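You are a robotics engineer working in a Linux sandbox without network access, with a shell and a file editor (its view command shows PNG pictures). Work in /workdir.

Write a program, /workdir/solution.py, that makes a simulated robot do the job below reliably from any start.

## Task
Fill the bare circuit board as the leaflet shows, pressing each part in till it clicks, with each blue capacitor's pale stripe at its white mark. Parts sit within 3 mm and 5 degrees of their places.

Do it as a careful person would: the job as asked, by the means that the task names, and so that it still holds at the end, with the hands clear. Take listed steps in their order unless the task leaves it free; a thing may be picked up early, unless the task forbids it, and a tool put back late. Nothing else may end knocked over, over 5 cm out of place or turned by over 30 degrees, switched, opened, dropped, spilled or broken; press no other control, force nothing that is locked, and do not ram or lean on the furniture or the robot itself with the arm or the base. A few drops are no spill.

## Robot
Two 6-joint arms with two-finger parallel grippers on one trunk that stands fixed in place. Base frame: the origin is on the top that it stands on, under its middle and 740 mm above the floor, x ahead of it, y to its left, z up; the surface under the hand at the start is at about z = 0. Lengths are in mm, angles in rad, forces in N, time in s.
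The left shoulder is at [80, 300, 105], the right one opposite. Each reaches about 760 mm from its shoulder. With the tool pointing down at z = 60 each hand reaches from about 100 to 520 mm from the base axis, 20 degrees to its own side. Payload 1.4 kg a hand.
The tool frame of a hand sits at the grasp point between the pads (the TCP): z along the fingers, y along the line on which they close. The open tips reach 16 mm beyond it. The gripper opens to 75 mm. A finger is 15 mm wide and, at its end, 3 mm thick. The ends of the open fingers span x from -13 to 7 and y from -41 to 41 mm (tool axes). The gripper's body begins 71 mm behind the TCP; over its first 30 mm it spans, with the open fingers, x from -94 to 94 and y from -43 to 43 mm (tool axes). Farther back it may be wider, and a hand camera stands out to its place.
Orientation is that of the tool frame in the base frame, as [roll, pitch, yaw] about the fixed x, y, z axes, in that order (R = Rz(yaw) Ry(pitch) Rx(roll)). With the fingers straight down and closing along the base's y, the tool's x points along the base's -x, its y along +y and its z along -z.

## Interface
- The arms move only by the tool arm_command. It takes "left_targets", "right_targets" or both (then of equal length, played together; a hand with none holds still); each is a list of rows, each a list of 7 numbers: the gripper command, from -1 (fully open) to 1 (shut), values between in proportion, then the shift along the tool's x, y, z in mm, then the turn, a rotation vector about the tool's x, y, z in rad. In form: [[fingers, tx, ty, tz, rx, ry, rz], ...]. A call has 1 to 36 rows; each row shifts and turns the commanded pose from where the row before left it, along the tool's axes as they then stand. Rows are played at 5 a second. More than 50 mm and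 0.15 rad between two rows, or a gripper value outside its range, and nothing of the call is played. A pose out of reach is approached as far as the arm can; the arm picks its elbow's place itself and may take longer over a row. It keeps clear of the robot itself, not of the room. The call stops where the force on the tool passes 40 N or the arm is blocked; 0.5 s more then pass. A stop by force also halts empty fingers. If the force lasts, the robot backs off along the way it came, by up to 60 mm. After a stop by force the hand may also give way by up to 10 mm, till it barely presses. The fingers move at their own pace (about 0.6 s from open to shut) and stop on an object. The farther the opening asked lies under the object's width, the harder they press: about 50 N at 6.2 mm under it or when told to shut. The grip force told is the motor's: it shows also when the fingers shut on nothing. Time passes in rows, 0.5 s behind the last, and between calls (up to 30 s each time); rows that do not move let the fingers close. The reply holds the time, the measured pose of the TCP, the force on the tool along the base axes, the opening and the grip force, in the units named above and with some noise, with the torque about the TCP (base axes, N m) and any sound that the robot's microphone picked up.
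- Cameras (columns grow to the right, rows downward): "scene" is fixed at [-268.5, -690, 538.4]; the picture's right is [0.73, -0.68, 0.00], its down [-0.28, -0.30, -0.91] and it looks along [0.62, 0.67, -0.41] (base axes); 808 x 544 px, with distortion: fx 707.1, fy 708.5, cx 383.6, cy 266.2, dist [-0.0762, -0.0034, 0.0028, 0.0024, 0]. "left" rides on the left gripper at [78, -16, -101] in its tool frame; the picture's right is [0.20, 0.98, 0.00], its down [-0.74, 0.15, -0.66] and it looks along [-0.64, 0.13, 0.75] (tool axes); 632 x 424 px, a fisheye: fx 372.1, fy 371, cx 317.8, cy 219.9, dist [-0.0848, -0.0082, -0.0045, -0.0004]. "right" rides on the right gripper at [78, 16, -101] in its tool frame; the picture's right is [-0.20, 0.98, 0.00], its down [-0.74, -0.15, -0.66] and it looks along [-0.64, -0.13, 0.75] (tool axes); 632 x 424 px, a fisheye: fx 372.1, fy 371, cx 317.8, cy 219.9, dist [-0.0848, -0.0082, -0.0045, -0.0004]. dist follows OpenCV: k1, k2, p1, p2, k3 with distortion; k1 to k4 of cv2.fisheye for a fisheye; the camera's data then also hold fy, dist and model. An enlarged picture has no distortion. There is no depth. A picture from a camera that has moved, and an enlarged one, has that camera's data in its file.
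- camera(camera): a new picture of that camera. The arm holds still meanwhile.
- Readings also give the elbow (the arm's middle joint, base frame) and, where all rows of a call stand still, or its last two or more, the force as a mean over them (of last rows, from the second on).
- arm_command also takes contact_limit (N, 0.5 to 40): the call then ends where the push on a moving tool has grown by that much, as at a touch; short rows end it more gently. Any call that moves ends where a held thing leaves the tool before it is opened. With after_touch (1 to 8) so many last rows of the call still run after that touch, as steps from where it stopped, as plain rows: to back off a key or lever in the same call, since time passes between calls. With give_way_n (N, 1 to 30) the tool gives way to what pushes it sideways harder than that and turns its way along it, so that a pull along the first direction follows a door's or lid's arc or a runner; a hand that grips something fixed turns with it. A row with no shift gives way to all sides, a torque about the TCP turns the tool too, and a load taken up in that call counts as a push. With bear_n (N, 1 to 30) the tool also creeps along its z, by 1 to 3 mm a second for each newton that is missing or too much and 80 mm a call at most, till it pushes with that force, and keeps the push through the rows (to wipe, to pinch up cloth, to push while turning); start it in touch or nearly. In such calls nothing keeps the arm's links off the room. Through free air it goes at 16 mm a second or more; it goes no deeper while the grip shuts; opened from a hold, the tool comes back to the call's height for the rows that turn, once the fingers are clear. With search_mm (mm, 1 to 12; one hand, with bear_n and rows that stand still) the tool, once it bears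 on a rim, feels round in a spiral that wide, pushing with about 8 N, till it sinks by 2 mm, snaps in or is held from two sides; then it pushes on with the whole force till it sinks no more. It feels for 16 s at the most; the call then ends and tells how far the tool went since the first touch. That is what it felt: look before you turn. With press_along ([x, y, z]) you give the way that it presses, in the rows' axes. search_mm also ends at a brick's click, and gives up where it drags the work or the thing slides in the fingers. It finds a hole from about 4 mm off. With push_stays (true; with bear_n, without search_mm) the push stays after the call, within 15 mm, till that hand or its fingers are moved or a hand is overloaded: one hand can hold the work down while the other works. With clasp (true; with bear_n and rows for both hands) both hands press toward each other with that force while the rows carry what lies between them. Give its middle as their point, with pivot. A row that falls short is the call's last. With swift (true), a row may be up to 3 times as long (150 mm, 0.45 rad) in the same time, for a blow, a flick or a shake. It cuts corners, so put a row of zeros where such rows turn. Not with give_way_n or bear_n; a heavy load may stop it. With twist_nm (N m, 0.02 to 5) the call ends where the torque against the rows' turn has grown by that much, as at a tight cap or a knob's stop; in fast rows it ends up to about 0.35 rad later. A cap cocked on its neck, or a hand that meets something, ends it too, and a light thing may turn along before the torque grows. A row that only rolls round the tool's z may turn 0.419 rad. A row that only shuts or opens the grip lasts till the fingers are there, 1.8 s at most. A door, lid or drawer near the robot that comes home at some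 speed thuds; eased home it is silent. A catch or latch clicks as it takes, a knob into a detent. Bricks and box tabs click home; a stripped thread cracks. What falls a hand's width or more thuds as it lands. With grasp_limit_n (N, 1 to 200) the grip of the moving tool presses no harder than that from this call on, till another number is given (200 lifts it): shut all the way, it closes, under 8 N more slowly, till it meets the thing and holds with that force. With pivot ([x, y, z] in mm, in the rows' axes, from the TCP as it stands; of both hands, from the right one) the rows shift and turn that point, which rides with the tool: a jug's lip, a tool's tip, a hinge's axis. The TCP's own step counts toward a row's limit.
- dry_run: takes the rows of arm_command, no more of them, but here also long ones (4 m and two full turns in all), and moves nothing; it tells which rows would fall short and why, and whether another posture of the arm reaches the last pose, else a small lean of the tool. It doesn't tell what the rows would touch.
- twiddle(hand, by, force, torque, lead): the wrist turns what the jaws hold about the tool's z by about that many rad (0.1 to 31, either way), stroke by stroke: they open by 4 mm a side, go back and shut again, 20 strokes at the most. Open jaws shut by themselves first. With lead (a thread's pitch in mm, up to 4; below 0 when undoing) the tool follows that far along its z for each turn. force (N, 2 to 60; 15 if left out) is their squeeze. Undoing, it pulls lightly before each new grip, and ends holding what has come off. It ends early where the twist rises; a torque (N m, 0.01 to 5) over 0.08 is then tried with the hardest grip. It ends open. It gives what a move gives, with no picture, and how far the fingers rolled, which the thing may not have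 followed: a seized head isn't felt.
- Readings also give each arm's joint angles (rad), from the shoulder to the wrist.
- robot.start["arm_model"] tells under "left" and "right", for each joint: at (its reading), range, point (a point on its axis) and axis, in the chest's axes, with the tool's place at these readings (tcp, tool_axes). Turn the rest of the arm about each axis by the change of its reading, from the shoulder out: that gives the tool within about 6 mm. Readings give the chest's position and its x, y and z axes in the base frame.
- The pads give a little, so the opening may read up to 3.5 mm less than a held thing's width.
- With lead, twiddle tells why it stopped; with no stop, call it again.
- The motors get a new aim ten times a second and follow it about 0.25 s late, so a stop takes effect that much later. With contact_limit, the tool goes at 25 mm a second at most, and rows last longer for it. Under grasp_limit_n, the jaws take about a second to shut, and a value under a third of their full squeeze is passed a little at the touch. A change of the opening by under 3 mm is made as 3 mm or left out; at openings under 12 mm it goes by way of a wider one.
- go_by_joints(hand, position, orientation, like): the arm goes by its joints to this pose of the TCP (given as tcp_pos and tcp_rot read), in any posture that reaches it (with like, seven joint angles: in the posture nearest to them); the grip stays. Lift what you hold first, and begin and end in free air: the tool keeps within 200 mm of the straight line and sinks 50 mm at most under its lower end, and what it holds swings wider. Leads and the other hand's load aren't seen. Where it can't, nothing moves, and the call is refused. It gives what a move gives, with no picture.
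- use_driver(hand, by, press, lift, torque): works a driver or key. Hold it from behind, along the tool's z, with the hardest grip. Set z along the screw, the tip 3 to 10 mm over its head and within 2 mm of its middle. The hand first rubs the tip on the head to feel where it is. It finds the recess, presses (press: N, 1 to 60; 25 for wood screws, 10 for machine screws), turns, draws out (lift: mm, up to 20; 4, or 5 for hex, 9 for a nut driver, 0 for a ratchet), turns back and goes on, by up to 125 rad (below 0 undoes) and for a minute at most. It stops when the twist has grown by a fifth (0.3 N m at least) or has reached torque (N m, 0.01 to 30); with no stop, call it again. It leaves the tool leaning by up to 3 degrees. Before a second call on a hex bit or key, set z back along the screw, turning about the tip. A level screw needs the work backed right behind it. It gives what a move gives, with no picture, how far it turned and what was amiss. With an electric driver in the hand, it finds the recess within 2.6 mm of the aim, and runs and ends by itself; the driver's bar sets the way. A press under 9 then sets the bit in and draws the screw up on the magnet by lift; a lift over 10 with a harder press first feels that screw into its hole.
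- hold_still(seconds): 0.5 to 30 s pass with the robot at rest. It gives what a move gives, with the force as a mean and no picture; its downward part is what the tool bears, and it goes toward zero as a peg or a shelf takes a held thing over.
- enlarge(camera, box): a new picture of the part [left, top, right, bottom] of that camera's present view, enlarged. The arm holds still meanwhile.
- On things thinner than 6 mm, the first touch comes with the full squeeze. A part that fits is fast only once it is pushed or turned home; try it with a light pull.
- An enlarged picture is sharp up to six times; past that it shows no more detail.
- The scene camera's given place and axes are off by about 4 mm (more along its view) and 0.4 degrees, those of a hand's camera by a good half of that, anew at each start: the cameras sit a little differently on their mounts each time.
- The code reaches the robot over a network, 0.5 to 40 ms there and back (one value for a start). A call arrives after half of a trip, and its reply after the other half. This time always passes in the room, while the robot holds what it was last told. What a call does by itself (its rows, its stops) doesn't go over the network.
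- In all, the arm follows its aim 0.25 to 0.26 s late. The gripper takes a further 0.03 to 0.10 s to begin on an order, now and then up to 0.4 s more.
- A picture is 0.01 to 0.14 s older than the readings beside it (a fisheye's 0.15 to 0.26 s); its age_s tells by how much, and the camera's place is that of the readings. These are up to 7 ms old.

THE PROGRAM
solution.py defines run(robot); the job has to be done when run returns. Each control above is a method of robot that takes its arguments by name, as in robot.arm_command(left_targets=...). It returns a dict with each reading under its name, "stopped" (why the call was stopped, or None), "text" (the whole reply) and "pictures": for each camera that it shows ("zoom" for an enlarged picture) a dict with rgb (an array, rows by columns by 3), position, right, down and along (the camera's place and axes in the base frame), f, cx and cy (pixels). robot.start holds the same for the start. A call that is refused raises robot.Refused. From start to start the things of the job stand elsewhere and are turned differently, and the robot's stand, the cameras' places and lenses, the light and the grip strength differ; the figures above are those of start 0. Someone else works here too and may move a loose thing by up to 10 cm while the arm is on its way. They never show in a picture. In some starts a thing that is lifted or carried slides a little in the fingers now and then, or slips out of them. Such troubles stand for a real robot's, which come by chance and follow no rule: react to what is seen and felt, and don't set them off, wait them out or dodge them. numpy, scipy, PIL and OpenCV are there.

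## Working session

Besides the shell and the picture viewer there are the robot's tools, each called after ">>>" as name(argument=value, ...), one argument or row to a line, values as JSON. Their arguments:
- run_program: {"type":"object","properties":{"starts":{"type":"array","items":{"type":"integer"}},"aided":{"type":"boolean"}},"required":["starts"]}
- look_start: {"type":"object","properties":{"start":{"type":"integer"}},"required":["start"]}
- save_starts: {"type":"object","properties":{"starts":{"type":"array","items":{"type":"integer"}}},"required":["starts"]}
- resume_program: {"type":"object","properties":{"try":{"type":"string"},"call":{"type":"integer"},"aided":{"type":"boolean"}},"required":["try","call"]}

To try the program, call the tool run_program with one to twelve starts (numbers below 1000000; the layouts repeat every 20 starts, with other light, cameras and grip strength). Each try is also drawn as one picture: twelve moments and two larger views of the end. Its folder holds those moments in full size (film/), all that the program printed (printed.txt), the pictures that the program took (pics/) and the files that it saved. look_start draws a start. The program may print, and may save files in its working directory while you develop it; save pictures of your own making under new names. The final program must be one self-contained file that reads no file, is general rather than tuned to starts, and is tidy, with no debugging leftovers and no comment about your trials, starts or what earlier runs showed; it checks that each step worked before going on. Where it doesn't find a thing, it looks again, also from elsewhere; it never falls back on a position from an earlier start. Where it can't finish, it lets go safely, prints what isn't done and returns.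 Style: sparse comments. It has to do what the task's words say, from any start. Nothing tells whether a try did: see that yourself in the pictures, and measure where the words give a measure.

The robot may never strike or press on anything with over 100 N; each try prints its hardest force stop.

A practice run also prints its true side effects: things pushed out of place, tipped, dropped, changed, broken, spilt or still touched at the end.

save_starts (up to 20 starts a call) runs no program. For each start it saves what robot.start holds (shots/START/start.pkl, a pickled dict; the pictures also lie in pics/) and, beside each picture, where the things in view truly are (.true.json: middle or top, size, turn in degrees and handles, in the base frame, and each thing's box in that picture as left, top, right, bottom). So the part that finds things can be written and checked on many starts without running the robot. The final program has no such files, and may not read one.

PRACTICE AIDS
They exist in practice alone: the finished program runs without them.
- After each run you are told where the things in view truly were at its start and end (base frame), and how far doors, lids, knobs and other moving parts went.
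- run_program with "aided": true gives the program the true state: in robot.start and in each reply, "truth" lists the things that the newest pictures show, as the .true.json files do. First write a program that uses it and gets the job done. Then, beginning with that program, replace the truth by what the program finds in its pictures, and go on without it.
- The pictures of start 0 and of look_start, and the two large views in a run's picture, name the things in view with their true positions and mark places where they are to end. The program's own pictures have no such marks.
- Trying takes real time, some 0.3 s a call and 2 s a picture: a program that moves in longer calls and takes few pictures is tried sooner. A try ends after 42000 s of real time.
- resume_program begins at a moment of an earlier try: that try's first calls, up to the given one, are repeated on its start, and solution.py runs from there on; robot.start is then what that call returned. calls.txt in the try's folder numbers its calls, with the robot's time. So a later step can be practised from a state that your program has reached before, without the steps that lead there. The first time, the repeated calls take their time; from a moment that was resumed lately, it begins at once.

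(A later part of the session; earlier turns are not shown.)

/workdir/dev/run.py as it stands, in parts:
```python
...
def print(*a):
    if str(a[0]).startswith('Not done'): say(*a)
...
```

View /workdir/dev/s1.png

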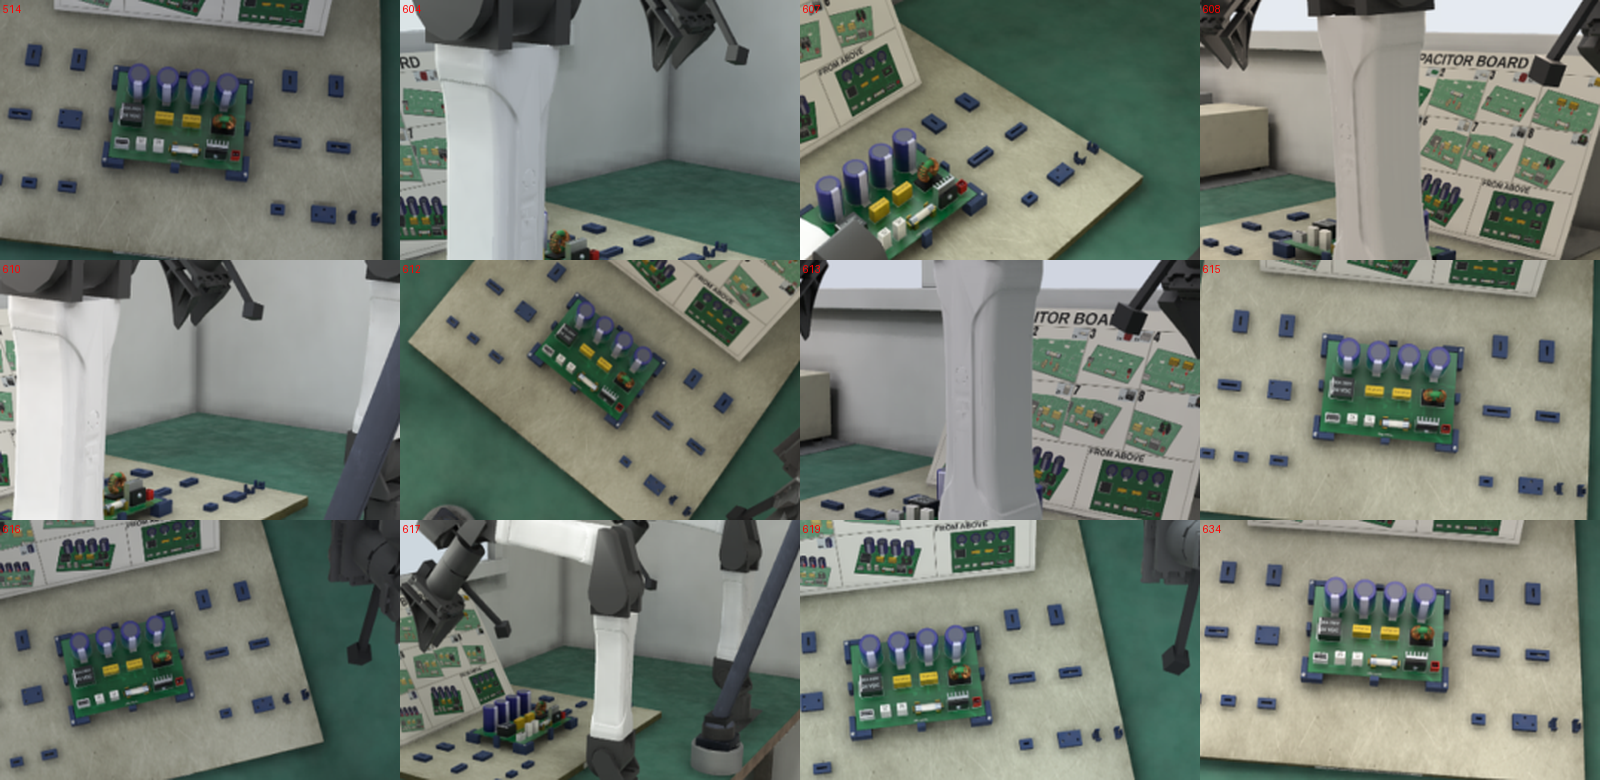

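>>> run_program(
  starts=[700,701,702,703,705,706],
)

```text
start 700: the program ran to its end; ended at 1895 s after 1091 calls; force stops 0; side effects: none; picture: runs/059_start700/film.png
truly, at the start (base frame, mm): cartridge fuse middle [470.0, -222.0, 20.0], turned 106.0 degrees; white header middle [179.0, 164.0, 20.0], turned -83.0 degrees; red header middle [153.0, -103.0, 9.0], turned -90.0 degrees; film capacitor middle [316.0, 172.0, 21.0], turned 111.0 degrees; film capacitor middle [314.0, -300.0, 21.0], turned -101.0 degrees; power relay middle [214.0, 109.0, 29.0], turned 132.0 degrees; cement resistor middle [211.0, -85.0, 20.0], turned 135.0 degrees; cement resistor middle [140.0, 126.0, 5.0], turned 166.0 degrees; finned rectifier middle [263.0, 37.0, 23.0], turned -13.0 degrees; ring choke middle [462.0, -33.0, 25.0], turned -112.0 degrees; electrolytic capacitor middle [408.0, 144.0, 31.0], turned 47.0 degrees; electrolytic capacitor middle [474.0, 65.0, 31.0], turned 9.0 degrees; electrolytic capacitor middle [472.0, -164.0, 31.0], turned -116.0 degrees; electrolytic capacitor middle [465.0, -339.0, 31.0], turned -137.0 degrees; bare board middle [353.0, -70.0, 38.0], turned -90.0 degrees; board kit pallet middle [443.0, -70.0, 20.0], turned -90.0 degrees
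truly, at the end (base frame, mm): cartridge fuse middle [307.0, -83.0, 42.0], turned 90.0 degrees; white header middle [307.0, 8.0, 37.0], turned 90.0 degrees; red header middle [307.0, -154.0, 37.0], turned 90.0 degrees; film capacitor middle [349.0, -89.0, 41.0], turned -90.0 degrees; film capacitor middle [349.0, -48.0, 41.0], turned 90.0 degrees; power relay middle [349.0, -3.0, 41.0], turned -90.0 degrees; cement resistor middle [307.0, -21.0, 43.0], turned 90.0 degrees; cement resistor middle [307.0, -45.0, 43.0], turned 90.0 degrees; finned rectifier middle [309.0, -126.0, 47.0], turned -90.0 degrees; ring choke middle [349.0, -134.0, 49.0], turned 90.0 degrees; electrolytic capacitor middle [394.0, -50.0, 56.0], turned -90.0 degrees; electrolytic capacitor middle [394.0, -134.0, 56.0], turned -90.0 degrees; electrolytic capacitor middle [394.0, -91.0, 56.0], turned -90.0 degrees; electrolytic capacitor middle [395.0, -8.0, 56.0], turned -90.0 degrees; bare board middle [353.0, -70.0, 38.0], turned -90.0 degrees; leaflet middle [614.0, -70.0, 148.0], turned -90.0 degrees

start 701: the program ran to its end; ended at 2249 s after 1225 calls; force stops 1, the hardest at 40 N; side effects: none; picture: runs/059_start701/film.png
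truly, at the start (base frame, mm): cartridge fuse middle [188.0, -53.0, 20.0], turned -143.0 degrees; red header middle [297.0, 52.0, 20.0], turned -162.0 degrees; film capacitor middle [395.0, 202.0, 21.0], turned 65.0 degrees; film capacitor middle [271.0, -387.0, 13.0], turned -9.0 degrees; power relay middle [222.0, -134.0, 28.0], turned -91.0 degrees; cement resistor middle [365.0, 169.0, 20.0], turned -153.0 degrees; cement resistor middle [399.0, 239.0, 12.0], turned 5.0 degrees; finned rectifier middle [232.0, -189.0, 24.0], turned -17.0 degrees; ring choke middle [236.0, 14.0, 25.0], turned -71.0 degrees; electrolytic capacitor middle [438.0, 160.0, 45.0], turned -90.0 degrees; electrolytic capacitor middle [466.0, 36.0, 31.0], turned 104.0 degrees; electrolytic capacitor middle [438.0, -230.0, 45.0], turned -90.0 degrees; electrolytic capacitor middle [473.0, -325.0, 31.0], turned -2.0 degrees; bare board middle [353.0, -70.0, 38.0], turned -90.0 degrees; board kit pallet middle [443.0, -70.0, 20.0], turned -90.0 degrees; leaflet middle [614.0, -70.0, 148.0], turned -90.0 degrees
truly, at the end (base frame, mm): cartridge fuse middle [307.0, -82.0, 42.0], turned -90.0 degrees; white header middle [307.0, 8.0, 37.0], turned 90.0 degrees; red header middle [307.0, -154.0, 37.0], turned 90.0 degrees; film capacitor middle [349.0, -88.0, 41.0], turned 90.0 degrees; film capacitor middle [349.0, -48.0, 41.0], turned 90.0 degrees; power relay middle [349.0, -2.0, 41.0], turned -90.0 degrees; cement resistor middle [307.0, -20.0, 43.0], turned -90.0 degrees; cement resistor middle [307.0, -45.0, 44.0], turned 90.0 degrees; finned rectifier middle [308.0, -126.0, 47.0], turned -90.0 degrees; ring choke middle [349.0, -134.0, 49.0], turned 90.0 degrees; electrolytic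 capacitor middle [394.0, -7.0, 56.0], turned -90.0 degrees; electrolytic capacitor middle [394.0, -133.0, 56.0], turned -90.0 degrees; electrolytic capacitor middle [394.0, -91.0, 56.0], turned -90.0 degrees; electrolytic capacitor middle [394.0, -49.0, 56.0], turned -90.0 degrees; bare board middle [353.0, -70.0, 38.0], turned -90.0 degrees; leaflet middle [614.0, -70.0, 148.0], turned -90.0 degrees

start 702: the program ran to its end; ended at 2386 s after 1237 calls; force stops 0; side effects: none; picture: runs/059_start702/film.png
truly, at the start (base frame, mm): cartridge fuse middle [414.0, -446.0, 5.0], turned -150.0 degrees; white header middle [468.0, 193.0, 10.0], turned 174.0 degrees; red header middle [573.0, -393.0, 20.0], turned 179.0 degrees; film capacitor middle [345.0, 124.0, 21.0], turned 127.0 degrees; film capacitor middle [323.0, -331.0, 21.0], turned 12.0 degrees; power relay middle [279.0, 5.0, 28.0], turned -65.0 degrees; cement resistor middle [535.0, 33.0, 20.0], turned 84.0 degrees; finned rectifier middle [244.0, -268.0, 23.0], turned 142.0 degrees; ring choke middle [301.0, -170.0, 25.0], turned 50.0 degrees; electrolytic capacitor middle [436.0, 142.0, 31.0], turned 72.0 degrees; electrolytic capacitor middle [505.0, 76.0, 31.0], turned 106.0 degrees; electrolytic capacitor middle [537.0, -281.0, 31.0], turned 20.0 degrees; electrolytic capacitor middle [488.0, -398.0, 31.0], turned 5.0 degrees; bare board middle [403.0, -120.0, 38.0], turned -90.0 degrees; board kit pallet middle [493.0, -120.0, 20.0], turned -90.0 degrees; leaflet middle [664.0, -120.0, 148.0], turned -90.0 degrees
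truly, at the end (base frame, mm): cartridge fuse middle [356.0, -131.0, 42.0], turned -90.0 degrees; white header middle [356.0, -42.0, 37.0], turned -90.0 degrees; red header middle [356.0, -204.0, 37.0], turned 90.0 degrees; film capacitor middle [398.0, -98.0, 41.0], turned -90.0 degrees; film capacitor middle [398.0, -137.0, 41.0], turned 90.0 degrees; power relay middle [398.0, -52.0, 42.0], turned -90.0 degrees; cement resistor middle [356.0, -94.0, 43.0], turned 90.0 degrees; cement resistor middle [356.0, -69.0, 43.0], turned 90.0 degrees; finned rectifier middle [358.0, -176.0, 47.0], turned -90.0 degrees; ring choke middle [398.0, -184.0, 49.0], turned -90.0 degrees; electrolytic capacitor middle [443.0, -141.0, 56.0], turned -90.0 degrees; electrolytic capacitor middle [443.0, -183.0, 56.0], turned -90.0 degrees; electrolytic capacitor middle [443.0, -99.0, 56.0], turned -90.0 degrees; electrolytic capacitor middle [443.0, -57.0, 56.0], turned -90.0 degrees; bare board middle [402.0, -120.0, 38.0], turned -90.0 degrees; board kit pallet middle [493.0, -120.0, 20.0], turned -90.0 degrees
there is no way to handle the red header
the left hand did not get hold of the resistor
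the resistor is not where it was
the left hand did not get hold of the resistor
the capacitor has shifted in the fingers
the capacitor is not where it was

start 703: the program ran to its end; ended at 1964 s after 1029 calls; force stops 0; side effects: none; picture: runs/059_start703/film.png
truly, at the start (base frame, mm): cartridge fuse middle [250.0, -303.0, 20.0], turned 29.0 degrees; white header middle [405.0, 199.0, 22.0], turned 84.0 degrees; red header middle [345.0, 144.0, 20.0], turned 107.0 degrees; film capacitor middle [378.0, 110.0, 21.0], turned -97.0 degrees; film capacitor middle [427.0, -257.0, 21.0], turned -56.0 degrees; power relay middle [401.0, 300.0, 14.0], turned -16.0 degrees; cement resistor middle [553.0, 275.0, 20.0], turned 172.0 degrees; cement resistor middle [588.0, 211.0, 20.0], turned 103.0 degrees; finned rectifier middle [506.0, -41.0, 23.0], turned 136.0 degrees; ring choke middle [471.0, -313.0, 25.0], turned -58.0 degrees; electrolytic capacitor middle [443.0, 125.0, 31.0], turned -169.0 degrees; electrolytic capacitor middle [501.0, 29.0, 31.0], turned 87.0 degrees; electrolytic capacitor middle [447.0, -197.0, 31.0], turned 48.0 degrees; electrolytic capacitor middle [575.0, -274.0, 31.0], turned 94.0 degrees; bare board middle [403.0, -20.0, 38.0], turned -90.0 degrees; board kit pallet middle [493.0, -20.0, 20.0], turned -90.0 degrees
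truly, at the end (base frame, mm): cartridge fuse middle [357.0, -32.0, 42.0], turned 90.0 degrees; white header middle [357.0, 58.0, 37.0], turned 89.0 degrees; red header middle [357.0, -104.0, 37.0], turned -90.0 degrees; film capacitor middle [399.0, -38.0, 41.0], turned -90.0 degrees; film capacitor middle [399.0, 2.0, 41.0], turned 90.0 degrees; power relay middle [399.0, 48.0, 41.0], turned -90.0 degrees; cement resistor middle [357.0, 30.0, 43.0], turned 90.0 degrees; cement resistor middle [357.0, 6.0, 43.0], turned 90.0 degrees; finned rectifier middle [358.0, -76.0, 47.0], turned -90.0 degrees; ring choke middle [399.0, -84.0, 49.0], turned -91.0 degrees; electrolytic capacitor middle [444.0, -41.0, 56.0], turned -90.0 degrees; electrolytic capacitor middle [443.0, -83.0, 56.0], turned -90.0 degrees; electrolytic capacitor middle [444.0, 43.0, 56.0], turned -90.0 degrees; electrolytic capacitor middle [444.0, 1.0, 56.0], turned -90.0 degrees; bare board middle [403.0, -20.0, 38.0], turned -90.0 degrees; board kit pallet middle [493.0, -20.0, 20.0], turned -90.0 degrees

start 705: the program ran to its end; ended at 1785 s after 956 calls; force stops 0; side effects: none; picture: runs/059_start705/film.png
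truly, at the start (base frame, mm): cartridge fuse middle [486.0, -225.0, 20.0], turned -123.0 degrees; white header middle [192.0, 131.0, 20.0], turned 174.0 degrees; red header middle [300.0, 2.0, 20.0], turned -58.0 degrees; film capacitor middle [288.0, 132.0, 21.0], turned -164.0 degrees; film capacitor middle [321.0, -391.0, 21.0], turned -167.0 degrees; power relay middle [254.0, 63.0, 28.0], turned 23.0 degrees; cement resistor middle [373.0, 106.0, 20.0], turned -155.0 degrees; cement resistor middle [207.0, -72.0, 20.0], turned -144.0 degrees; finned rectifier middle [237.0, -162.0, 23.0], turned 42.0 degrees; ring choke middle [270.0, -353.0, 27.0], turned 171.0 degrees; electrolytic capacitor middle [426.0, 67.0, 30.0], turned 99.0 degrees; electrolytic capacitor middle [382.0, 4.0, 30.0], turned -6.0 degrees; electrolytic capacitor middle [376.0, -347.0, 30.0], turned 41.0 degrees; electrolytic capacitor middle [456.0, -391.0, 31.0], turned -50.0 degrees; bare board middle [353.0, -120.0, 38.0], turned -90.0 degrees; board kit pallet middle [443.0, -120.0, 20.0], turned -90.0 degrees
truly, at the end (base frame, mm): cartridge fuse middle [307.0, -132.0, 42.0], turned -90.0 degrees; white header middle [307.0, -42.0, 37.0], turned 90.0 degrees; red header middle [307.0, -204.0, 37.0], turned 90.0 degrees; film capacitor middle [349.0, -98.0, 41.0], turned -90.0 degrees; film capacitor middle [349.0, -138.0, 41.0], turned -90.0 degrees; power relay middle [349.0, -52.0, 41.0], turned -90.0 degrees; cement resistor middle [307.0, -94.0, 43.0], turned 90.0 degrees; cement resistor middle [307.0, -70.0, 43.0], turned 90.0 degrees; finned rectifier middle [308.0, -176.0, 47.0], turned -89.0 degrees; ring choke middle [349.0, -184.0, 49.0], turned -90.0 degrees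; electrolytic capacitor middle [394.0, -141.0, 56.0], turned -90.0 degrees; electrolytic capacitor middle [393.0, -57.0, 56.0], turned -90.0 degrees; electrolytic capacitor middle [394.0, -183.0, 56.0], turned -90.0 degrees; electrolytic capacitor middle [394.0, -99.0, 56.0], turned -90.0 degrees; bare board middle [353.0, -120.0, 38.0], turned -90.0 degrees; leaflet middle [614.0, -120.0, 148.0], turned -90.0 degrees
the rectifier is not where it was

start 706: the program ran to its end; ended at 1954 s after 1037 calls; force stops 0; side effects: none; picture: runs/059_start706/film.png
truly, at the start (base frame, mm): cartridge fuse middle [468.0, -18.0, 20.0], turned -68.0 degrees; white header middle [446.0, 118.0, 20.0], turned 22.0 degrees; red header middle [318.0, -200.0, 20.0], turned 17.0 degrees; film capacitor middle [296.0, 255.0, 21.0], turned -18.0 degrees; film capacitor middle [382.0, -168.0, 21.0], turned 136.0 degrees; power relay middle [407.0, 182.0, 28.0], turned -84.0 degrees; cement resistor middle [150.0, -77.0, 7.0], turned 157.0 degrees; cement resistor middle [194.0, -29.0, 20.0], turned 97.0 degrees; finned rectifier middle [225.0, 110.0, 23.0], turned -103.0 degrees; ring choke middle [453.0, -268.0, 24.0], turned -113.0 degrees; electrolytic capacitor middle [380.0, 280.0, 31.0], turned 140.0 degrees; electrolytic capacitor middle [486.0, 173.0, 31.0], turned -21.0 degrees; electrolytic capacitor middle [439.0, -169.0, 30.0], turned -74.0 degrees; electrolytic capacitor middle [410.0, -251.0, 31.0], turned 2.0 degrees; bare board middle [353.0, 30.0, 38.0], turned -90.0 degrees; board kit pallet middle [443.0, 30.0, 20.0], turned -90.0 degrees
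truly, at the end (base frame, mm): cartridge fuse middle [306.0, 17.0, 42.0], turned 90.0 degrees; white header middle [306.0, 108.0, 37.0], turned -90.0 degrees; red header middle [306.0, -54.0, 37.0], turned -90.0 degrees; film capacitor middle [348.0, 12.0, 41.0], turned 90.0 degrees; film capacitor middle [348.0, 52.0, 41.0], turned 90.0 degrees; power relay middle [348.0, 98.0, 41.0], turned -90.0 degrees; cement resistor middle [306.0, 80.0, 43.0], turned 90.0 degrees; cement resistor middle [306.0, 56.0, 43.0], turned -90.0 degrees; finned rectifier middle [308.0, -26.0, 47.0], turned -89.0 degrees; ring choke middle [348.0, -34.0, 49.0], turned -90.0 degrees; electrolytic capacitor middle [393.0, 9.0, 56.0], turned -90.0 degrees; electrolytic capacitor middle [393.0, -33.0, 56.0], turned -90.0 degrees; electrolytic capacitor middle [394.0, 51.0, 56.0], turned -90.0 degrees; electrolytic capacitor middle [394.0, 93.0, 56.0], turned -90.0 degrees; bare board middle [352.0, 30.0, 38.0], turned -90.0 degrees; leaflet middle [614.0, 30.0, 148.0], turned -90.0 degrees
the red header is not where it was
```

```bash
cd /workdir; python - <<'E'
import glob,os
num=lambda f:int(os.path.basename(f).split('_')[0])
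for r in sorted(glob.glob('runs/05[789]_*')):
    fs=sorted(glob.glob(r+'/pics/*.png'),key=num); runs=[]; n=0
    for a,b in zip(fs,fs[1:]):
        if 'zoom' not in b:
            if n: runs.append(n)
            n=0
        elif 'zoom' in a and num(b)==num(a)+1: n+=1
    print(r[-3:],sum(runs),max(runs),end=' | ')
E
```

```text
514 55 8 | 604 58 9 | 607 67 18 | 608 51 5 | 610 62 9 | 612 52 5 | 613 56 13 | 615 60 11 | 616 55 9 | 617 48 5 | 619 52 9 | 634 53 5 | 700 66 15 | 701 63 12 | 702 58 9 | 703 51 6 | 705 54 9 | 706 53 8 | 
```

>>> run_program(
  starts=[709,711,718],
)

```text
start 709: the program ran to its end; ended at 1970 s after 1022 calls; force stops 0; side effects: none; picture: runs/060_start709/film.png
truly, at the start (base frame, mm): cartridge fuse middle [204.0, -201.0, 15.0], turned -1.0 degrees; white header middle [337.0, 301.0, 20.0], turned 99.0 degrees; red header middle [270.0, -197.0, 20.0], turned -89.0 degrees; film capacitor middle [433.0, 275.0, 21.0], turned -136.0 degrees; film capacitor middle [443.0, -260.0, 21.0], turned 121.0 degrees; power relay middle [437.0, 359.0, 16.0], turned -87.0 degrees; cement resistor middle [246.0, 218.0, 20.0], turned 150.0 degrees; cement resistor middle [227.0, 123.0, 20.0], turned -13.0 degrees; finned rectifier middle [354.0, -220.0, 23.0], turned -68.0 degrees; ring choke middle [217.0, -143.0, 25.0], turned 165.0 degrees; electrolytic capacitor middle [527.0, 300.0, 31.0], turned -1.0 degrees; electrolytic capacitor middle [445.0, 229.0, 31.0], turned 147.0 degrees; electrolytic capacitor middle [506.0, -87.0, 30.0], turned 96.0 degrees; electrolytic capacitor middle [599.0, -344.0, 16.0], turned 129.0 degrees; bare board middle [403.0, 30.0, 38.0], turned -90.0 degrees; board kit pallet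 middle [493.0, 30.0, 20.0], turned -90.0 degrees
truly, at the end (base frame, mm): cartridge fuse middle [357.0, 17.0, 42.0], turned 90.0 degrees; white header middle [357.0, 108.0, 37.0], turned 89.0 degrees; red header middle [357.0, -54.0, 37.0], turned 90.0 degrees; film capacitor middle [399.0, 11.0, 41.0], turned 90.0 degrees; film capacitor middle [399.0, 51.0, 41.0], turned 90.0 degrees; power relay middle [399.0, 98.0, 41.0], turned -90.0 degrees; cement resistor middle [357.0, 79.0, 43.0], turned -90.0 degrees; cement resistor middle [357.0, 56.0, 43.0], turned 90.0 degrees; finned rectifier middle [358.0, -26.0, 47.0], turned -90.0 degrees; ring choke middle [399.0, -34.0, 49.0], turned 90.0 degrees; electrolytic capacitor middle [444.0, -33.0, 56.0], turned -90.0 degrees; electrolytic capacitor middle [444.0, 8.0, 56.0], turned -90.0 degrees; electrolytic capacitor middle [444.0, 93.0, 56.0], turned -90.0 degrees; electrolytic capacitor middle [444.0, 50.0, 56.0], turned -90.0 degrees; bare board middle [403.0, 30.0, 38.0], turned -90.0 degrees; board kit pallet middle [493.0, 30.0, 20.0], turned -90.0 degrees
the relay is not where it was
the capacitor has shifted in the fingers

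start 711: the program ran to its end; ended at 1959 s after 982 calls; force stops 0; side effects: none; picture: runs/060_start711/film.png
truly, at the start (base frame, mm): cartridge fuse middle [276.0, -26.0, 20.0], turned -137.0 degrees; white header middle [258.0, 49.0, 20.0], turned -54.0 degrees; red header middle [571.0, -292.0, 20.0], turned -170.0 degrees; film capacitor middle [333.0, 161.0, 21.0], turned 17.0 degrees; film capacitor middle [390.0, -303.0, 21.0], turned -170.0 degrees; power relay middle [407.0, 188.0, 29.0], turned 135.0 degrees; cement resistor middle [454.0, 255.0, 20.0], turned -34.0 degrees; cement resistor middle [298.0, 57.0, 20.0], turned -90.0 degrees; finned rectifier middle [346.0, -207.0, 23.0], turned 70.0 degrees; ring choke middle [229.0, -296.0, 25.0], turned -170.0 degrees; electrolytic capacitor middle [554.0, 157.0, 30.0], turned -2.0 degrees; electrolytic capacitor middle [447.0, 132.0, 31.0], turned 75.0 degrees; electrolytic capacitor middle [441.0, -251.0, 31.0], turned -21.0 degrees; electrolytic capacitor middle [518.0, -298.0, 31.0], turned 153.0 degrees; bare board middle [403.0, -20.0, 38.0], turned -90.0 degrees; board kit pallet middle [493.0, -20.0, 20.0], turned -90.0 degrees
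truly, at the end (base frame, mm): cartridge fuse middle [357.0, -33.0, 42.0], turned -90.0 degrees; white header middle [357.0, 58.0, 37.0], turned 91.0 degrees; red header middle [357.0, -104.0, 37.0], turned 90.0 degrees; film capacitor middle [399.0, -38.0, 41.0], turned -90.0 degrees; film capacitor middle [399.0, 2.0, 41.0], turned 90.0 degrees; power relay middle [399.0, 48.0, 41.0], turned -90.0 degrees; cement resistor middle [357.0, 29.0, 43.0], turned -90.0 degrees; cement resistor middle [357.0, 5.0, 43.0], turned -90.0 degrees; finned rectifier middle [359.0, -76.0, 47.0], turned -90.0 degrees; ring choke middle [399.0, -84.0, 49.0], turned -90.0 degrees; electrolytic capacitor middle [443.0, -41.0, 56.0], turned -90.0 degrees; electrolytic capacitor middle [444.0, -83.0, 56.0], turned -90.0 degrees; electrolytic capacitor middle [444.0, 43.0, 56.0], turned -90.0 degrees; electrolytic capacitor middle [444.0, 1.0, 56.0], turned -90.0 degrees; bare board middle [403.0, -20.0, 38.0], turned -90.0 degrees; board kit pallet middle [493.0, -20.0, 20.0], turned -90.0 degrees
the left hand did not get hold of the red header

start 718: the program ran to its end; ended at 1899 s after 1054 calls; force stops 0; side effects: none; picture: runs/060_start718/film.png
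truly, at the start (base frame, mm): cartridge fuse middle [194.0, -310.0, 5.0], turned -124.0 degrees; white header middle [308.0, -143.0, 20.0], turned 175.0 degrees; film capacitor middle [444.0, 152.0, 21.0], turned -49.0 degrees; film capacitor middle [330.0, -267.0, 21.0], turned 76.0 degrees; power relay middle [274.0, 51.0, 28.0], turned -153.0 degrees; cement resistor middle [546.0, -43.0, 20.0], turned -8.0 degrees; cement resistor middle [219.0, 2.0, 20.0], turned 97.0 degrees; finned rectifier middle [298.0, -43.0, 23.0], turned 178.0 degrees; ring choke middle [164.0, -35.0, 10.0], turned -131.0 degrees; electrolytic capacitor middle [521.0, 149.0, 31.0], turned -25.0 degrees; electrolytic capacitor middle [537.0, -3.0, 31.0], turned -88.0 degrees; electrolytic capacitor middle [529.0, -209.0, 31.0], turned -70.0 degrees; electrolytic capacitor middle [465.0, -390.0, 23.0], turned -117.0 degrees; bare board middle [403.0, -70.0, 38.0], turned -90.0 degrees; board kit pallet middle [493.0, -70.0, 20.0], turned -90.0 degrees; leaflet middle [664.0, -70.0, 148.0], turned -90.0 degrees
truly, at the end (base frame, mm): cartridge fuse middle [357.0, -82.0, 42.0], turned -90.0 degrees; white header middle [357.0, 8.0, 37.0], turned 90.0 degrees; red header middle [357.0, -154.0, 37.0], turned 90.0 degrees; film capacitor middle [399.0, -87.0, 41.0], turned 90.0 degrees; film capacitor middle [399.0, -48.0, 41.0], turned -90.0 degrees; power relay middle [399.0, -2.0, 41.0], turned -90.0 degrees; cement resistor middle [357.0, -44.0, 43.0], turned -90.0 degrees; cement resistor middle [357.0, -20.0, 43.0], turned 90.0 degrees; finned rectifier middle [359.0, -126.0, 47.0], turned -90.0 degrees; ring choke middle [399.0, -134.0, 49.0], turned -90.0 degrees; electrolytic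 capacitor middle [445.0, -133.0, 56.0], turned -90.0 degrees; electrolytic capacitor middle [444.0, -91.0, 56.0], turned -90.0 degrees; electrolytic capacitor middle [444.0, -49.0, 56.0], turned -90.0 degrees; electrolytic capacitor middle [444.0, -7.0, 56.0], turned -90.0 degrees; bare board middle [403.0, -70.0, 38.0], turned -90.0 degrees; board kit pallet middle [493.0, -70.0, 20.0], turned -90.0 degrees
```

```bash
cd /workdir; cmp solution.py dev/final_056.py && cmp solution.py runs/060_start718/solution.py && echo same; grep -nE "open\(|pickle|truth|\.json|imwrite|print\(" solution.py; cat runs/05[789]_*/printed.txt runs/060_*/printed.txt | grep -oE "shifted|not where|did not get hold|left the tool|no way to handle|cannot go|Not done" | sort | uniq -c; cat runs/05[789]_*/printed.txt runs/060_*/printed.txt | grep -c .
```

```text
same
2394:            print(trouble)
2435:            print(f'Not done: the {kind.name} at ({x}, {y}) mm from the middle of the board.')
      1 cannot go
      4 did not get hold
      2 left the tool
      2 no way to handle
     11 not where
      6 shifted
26
```

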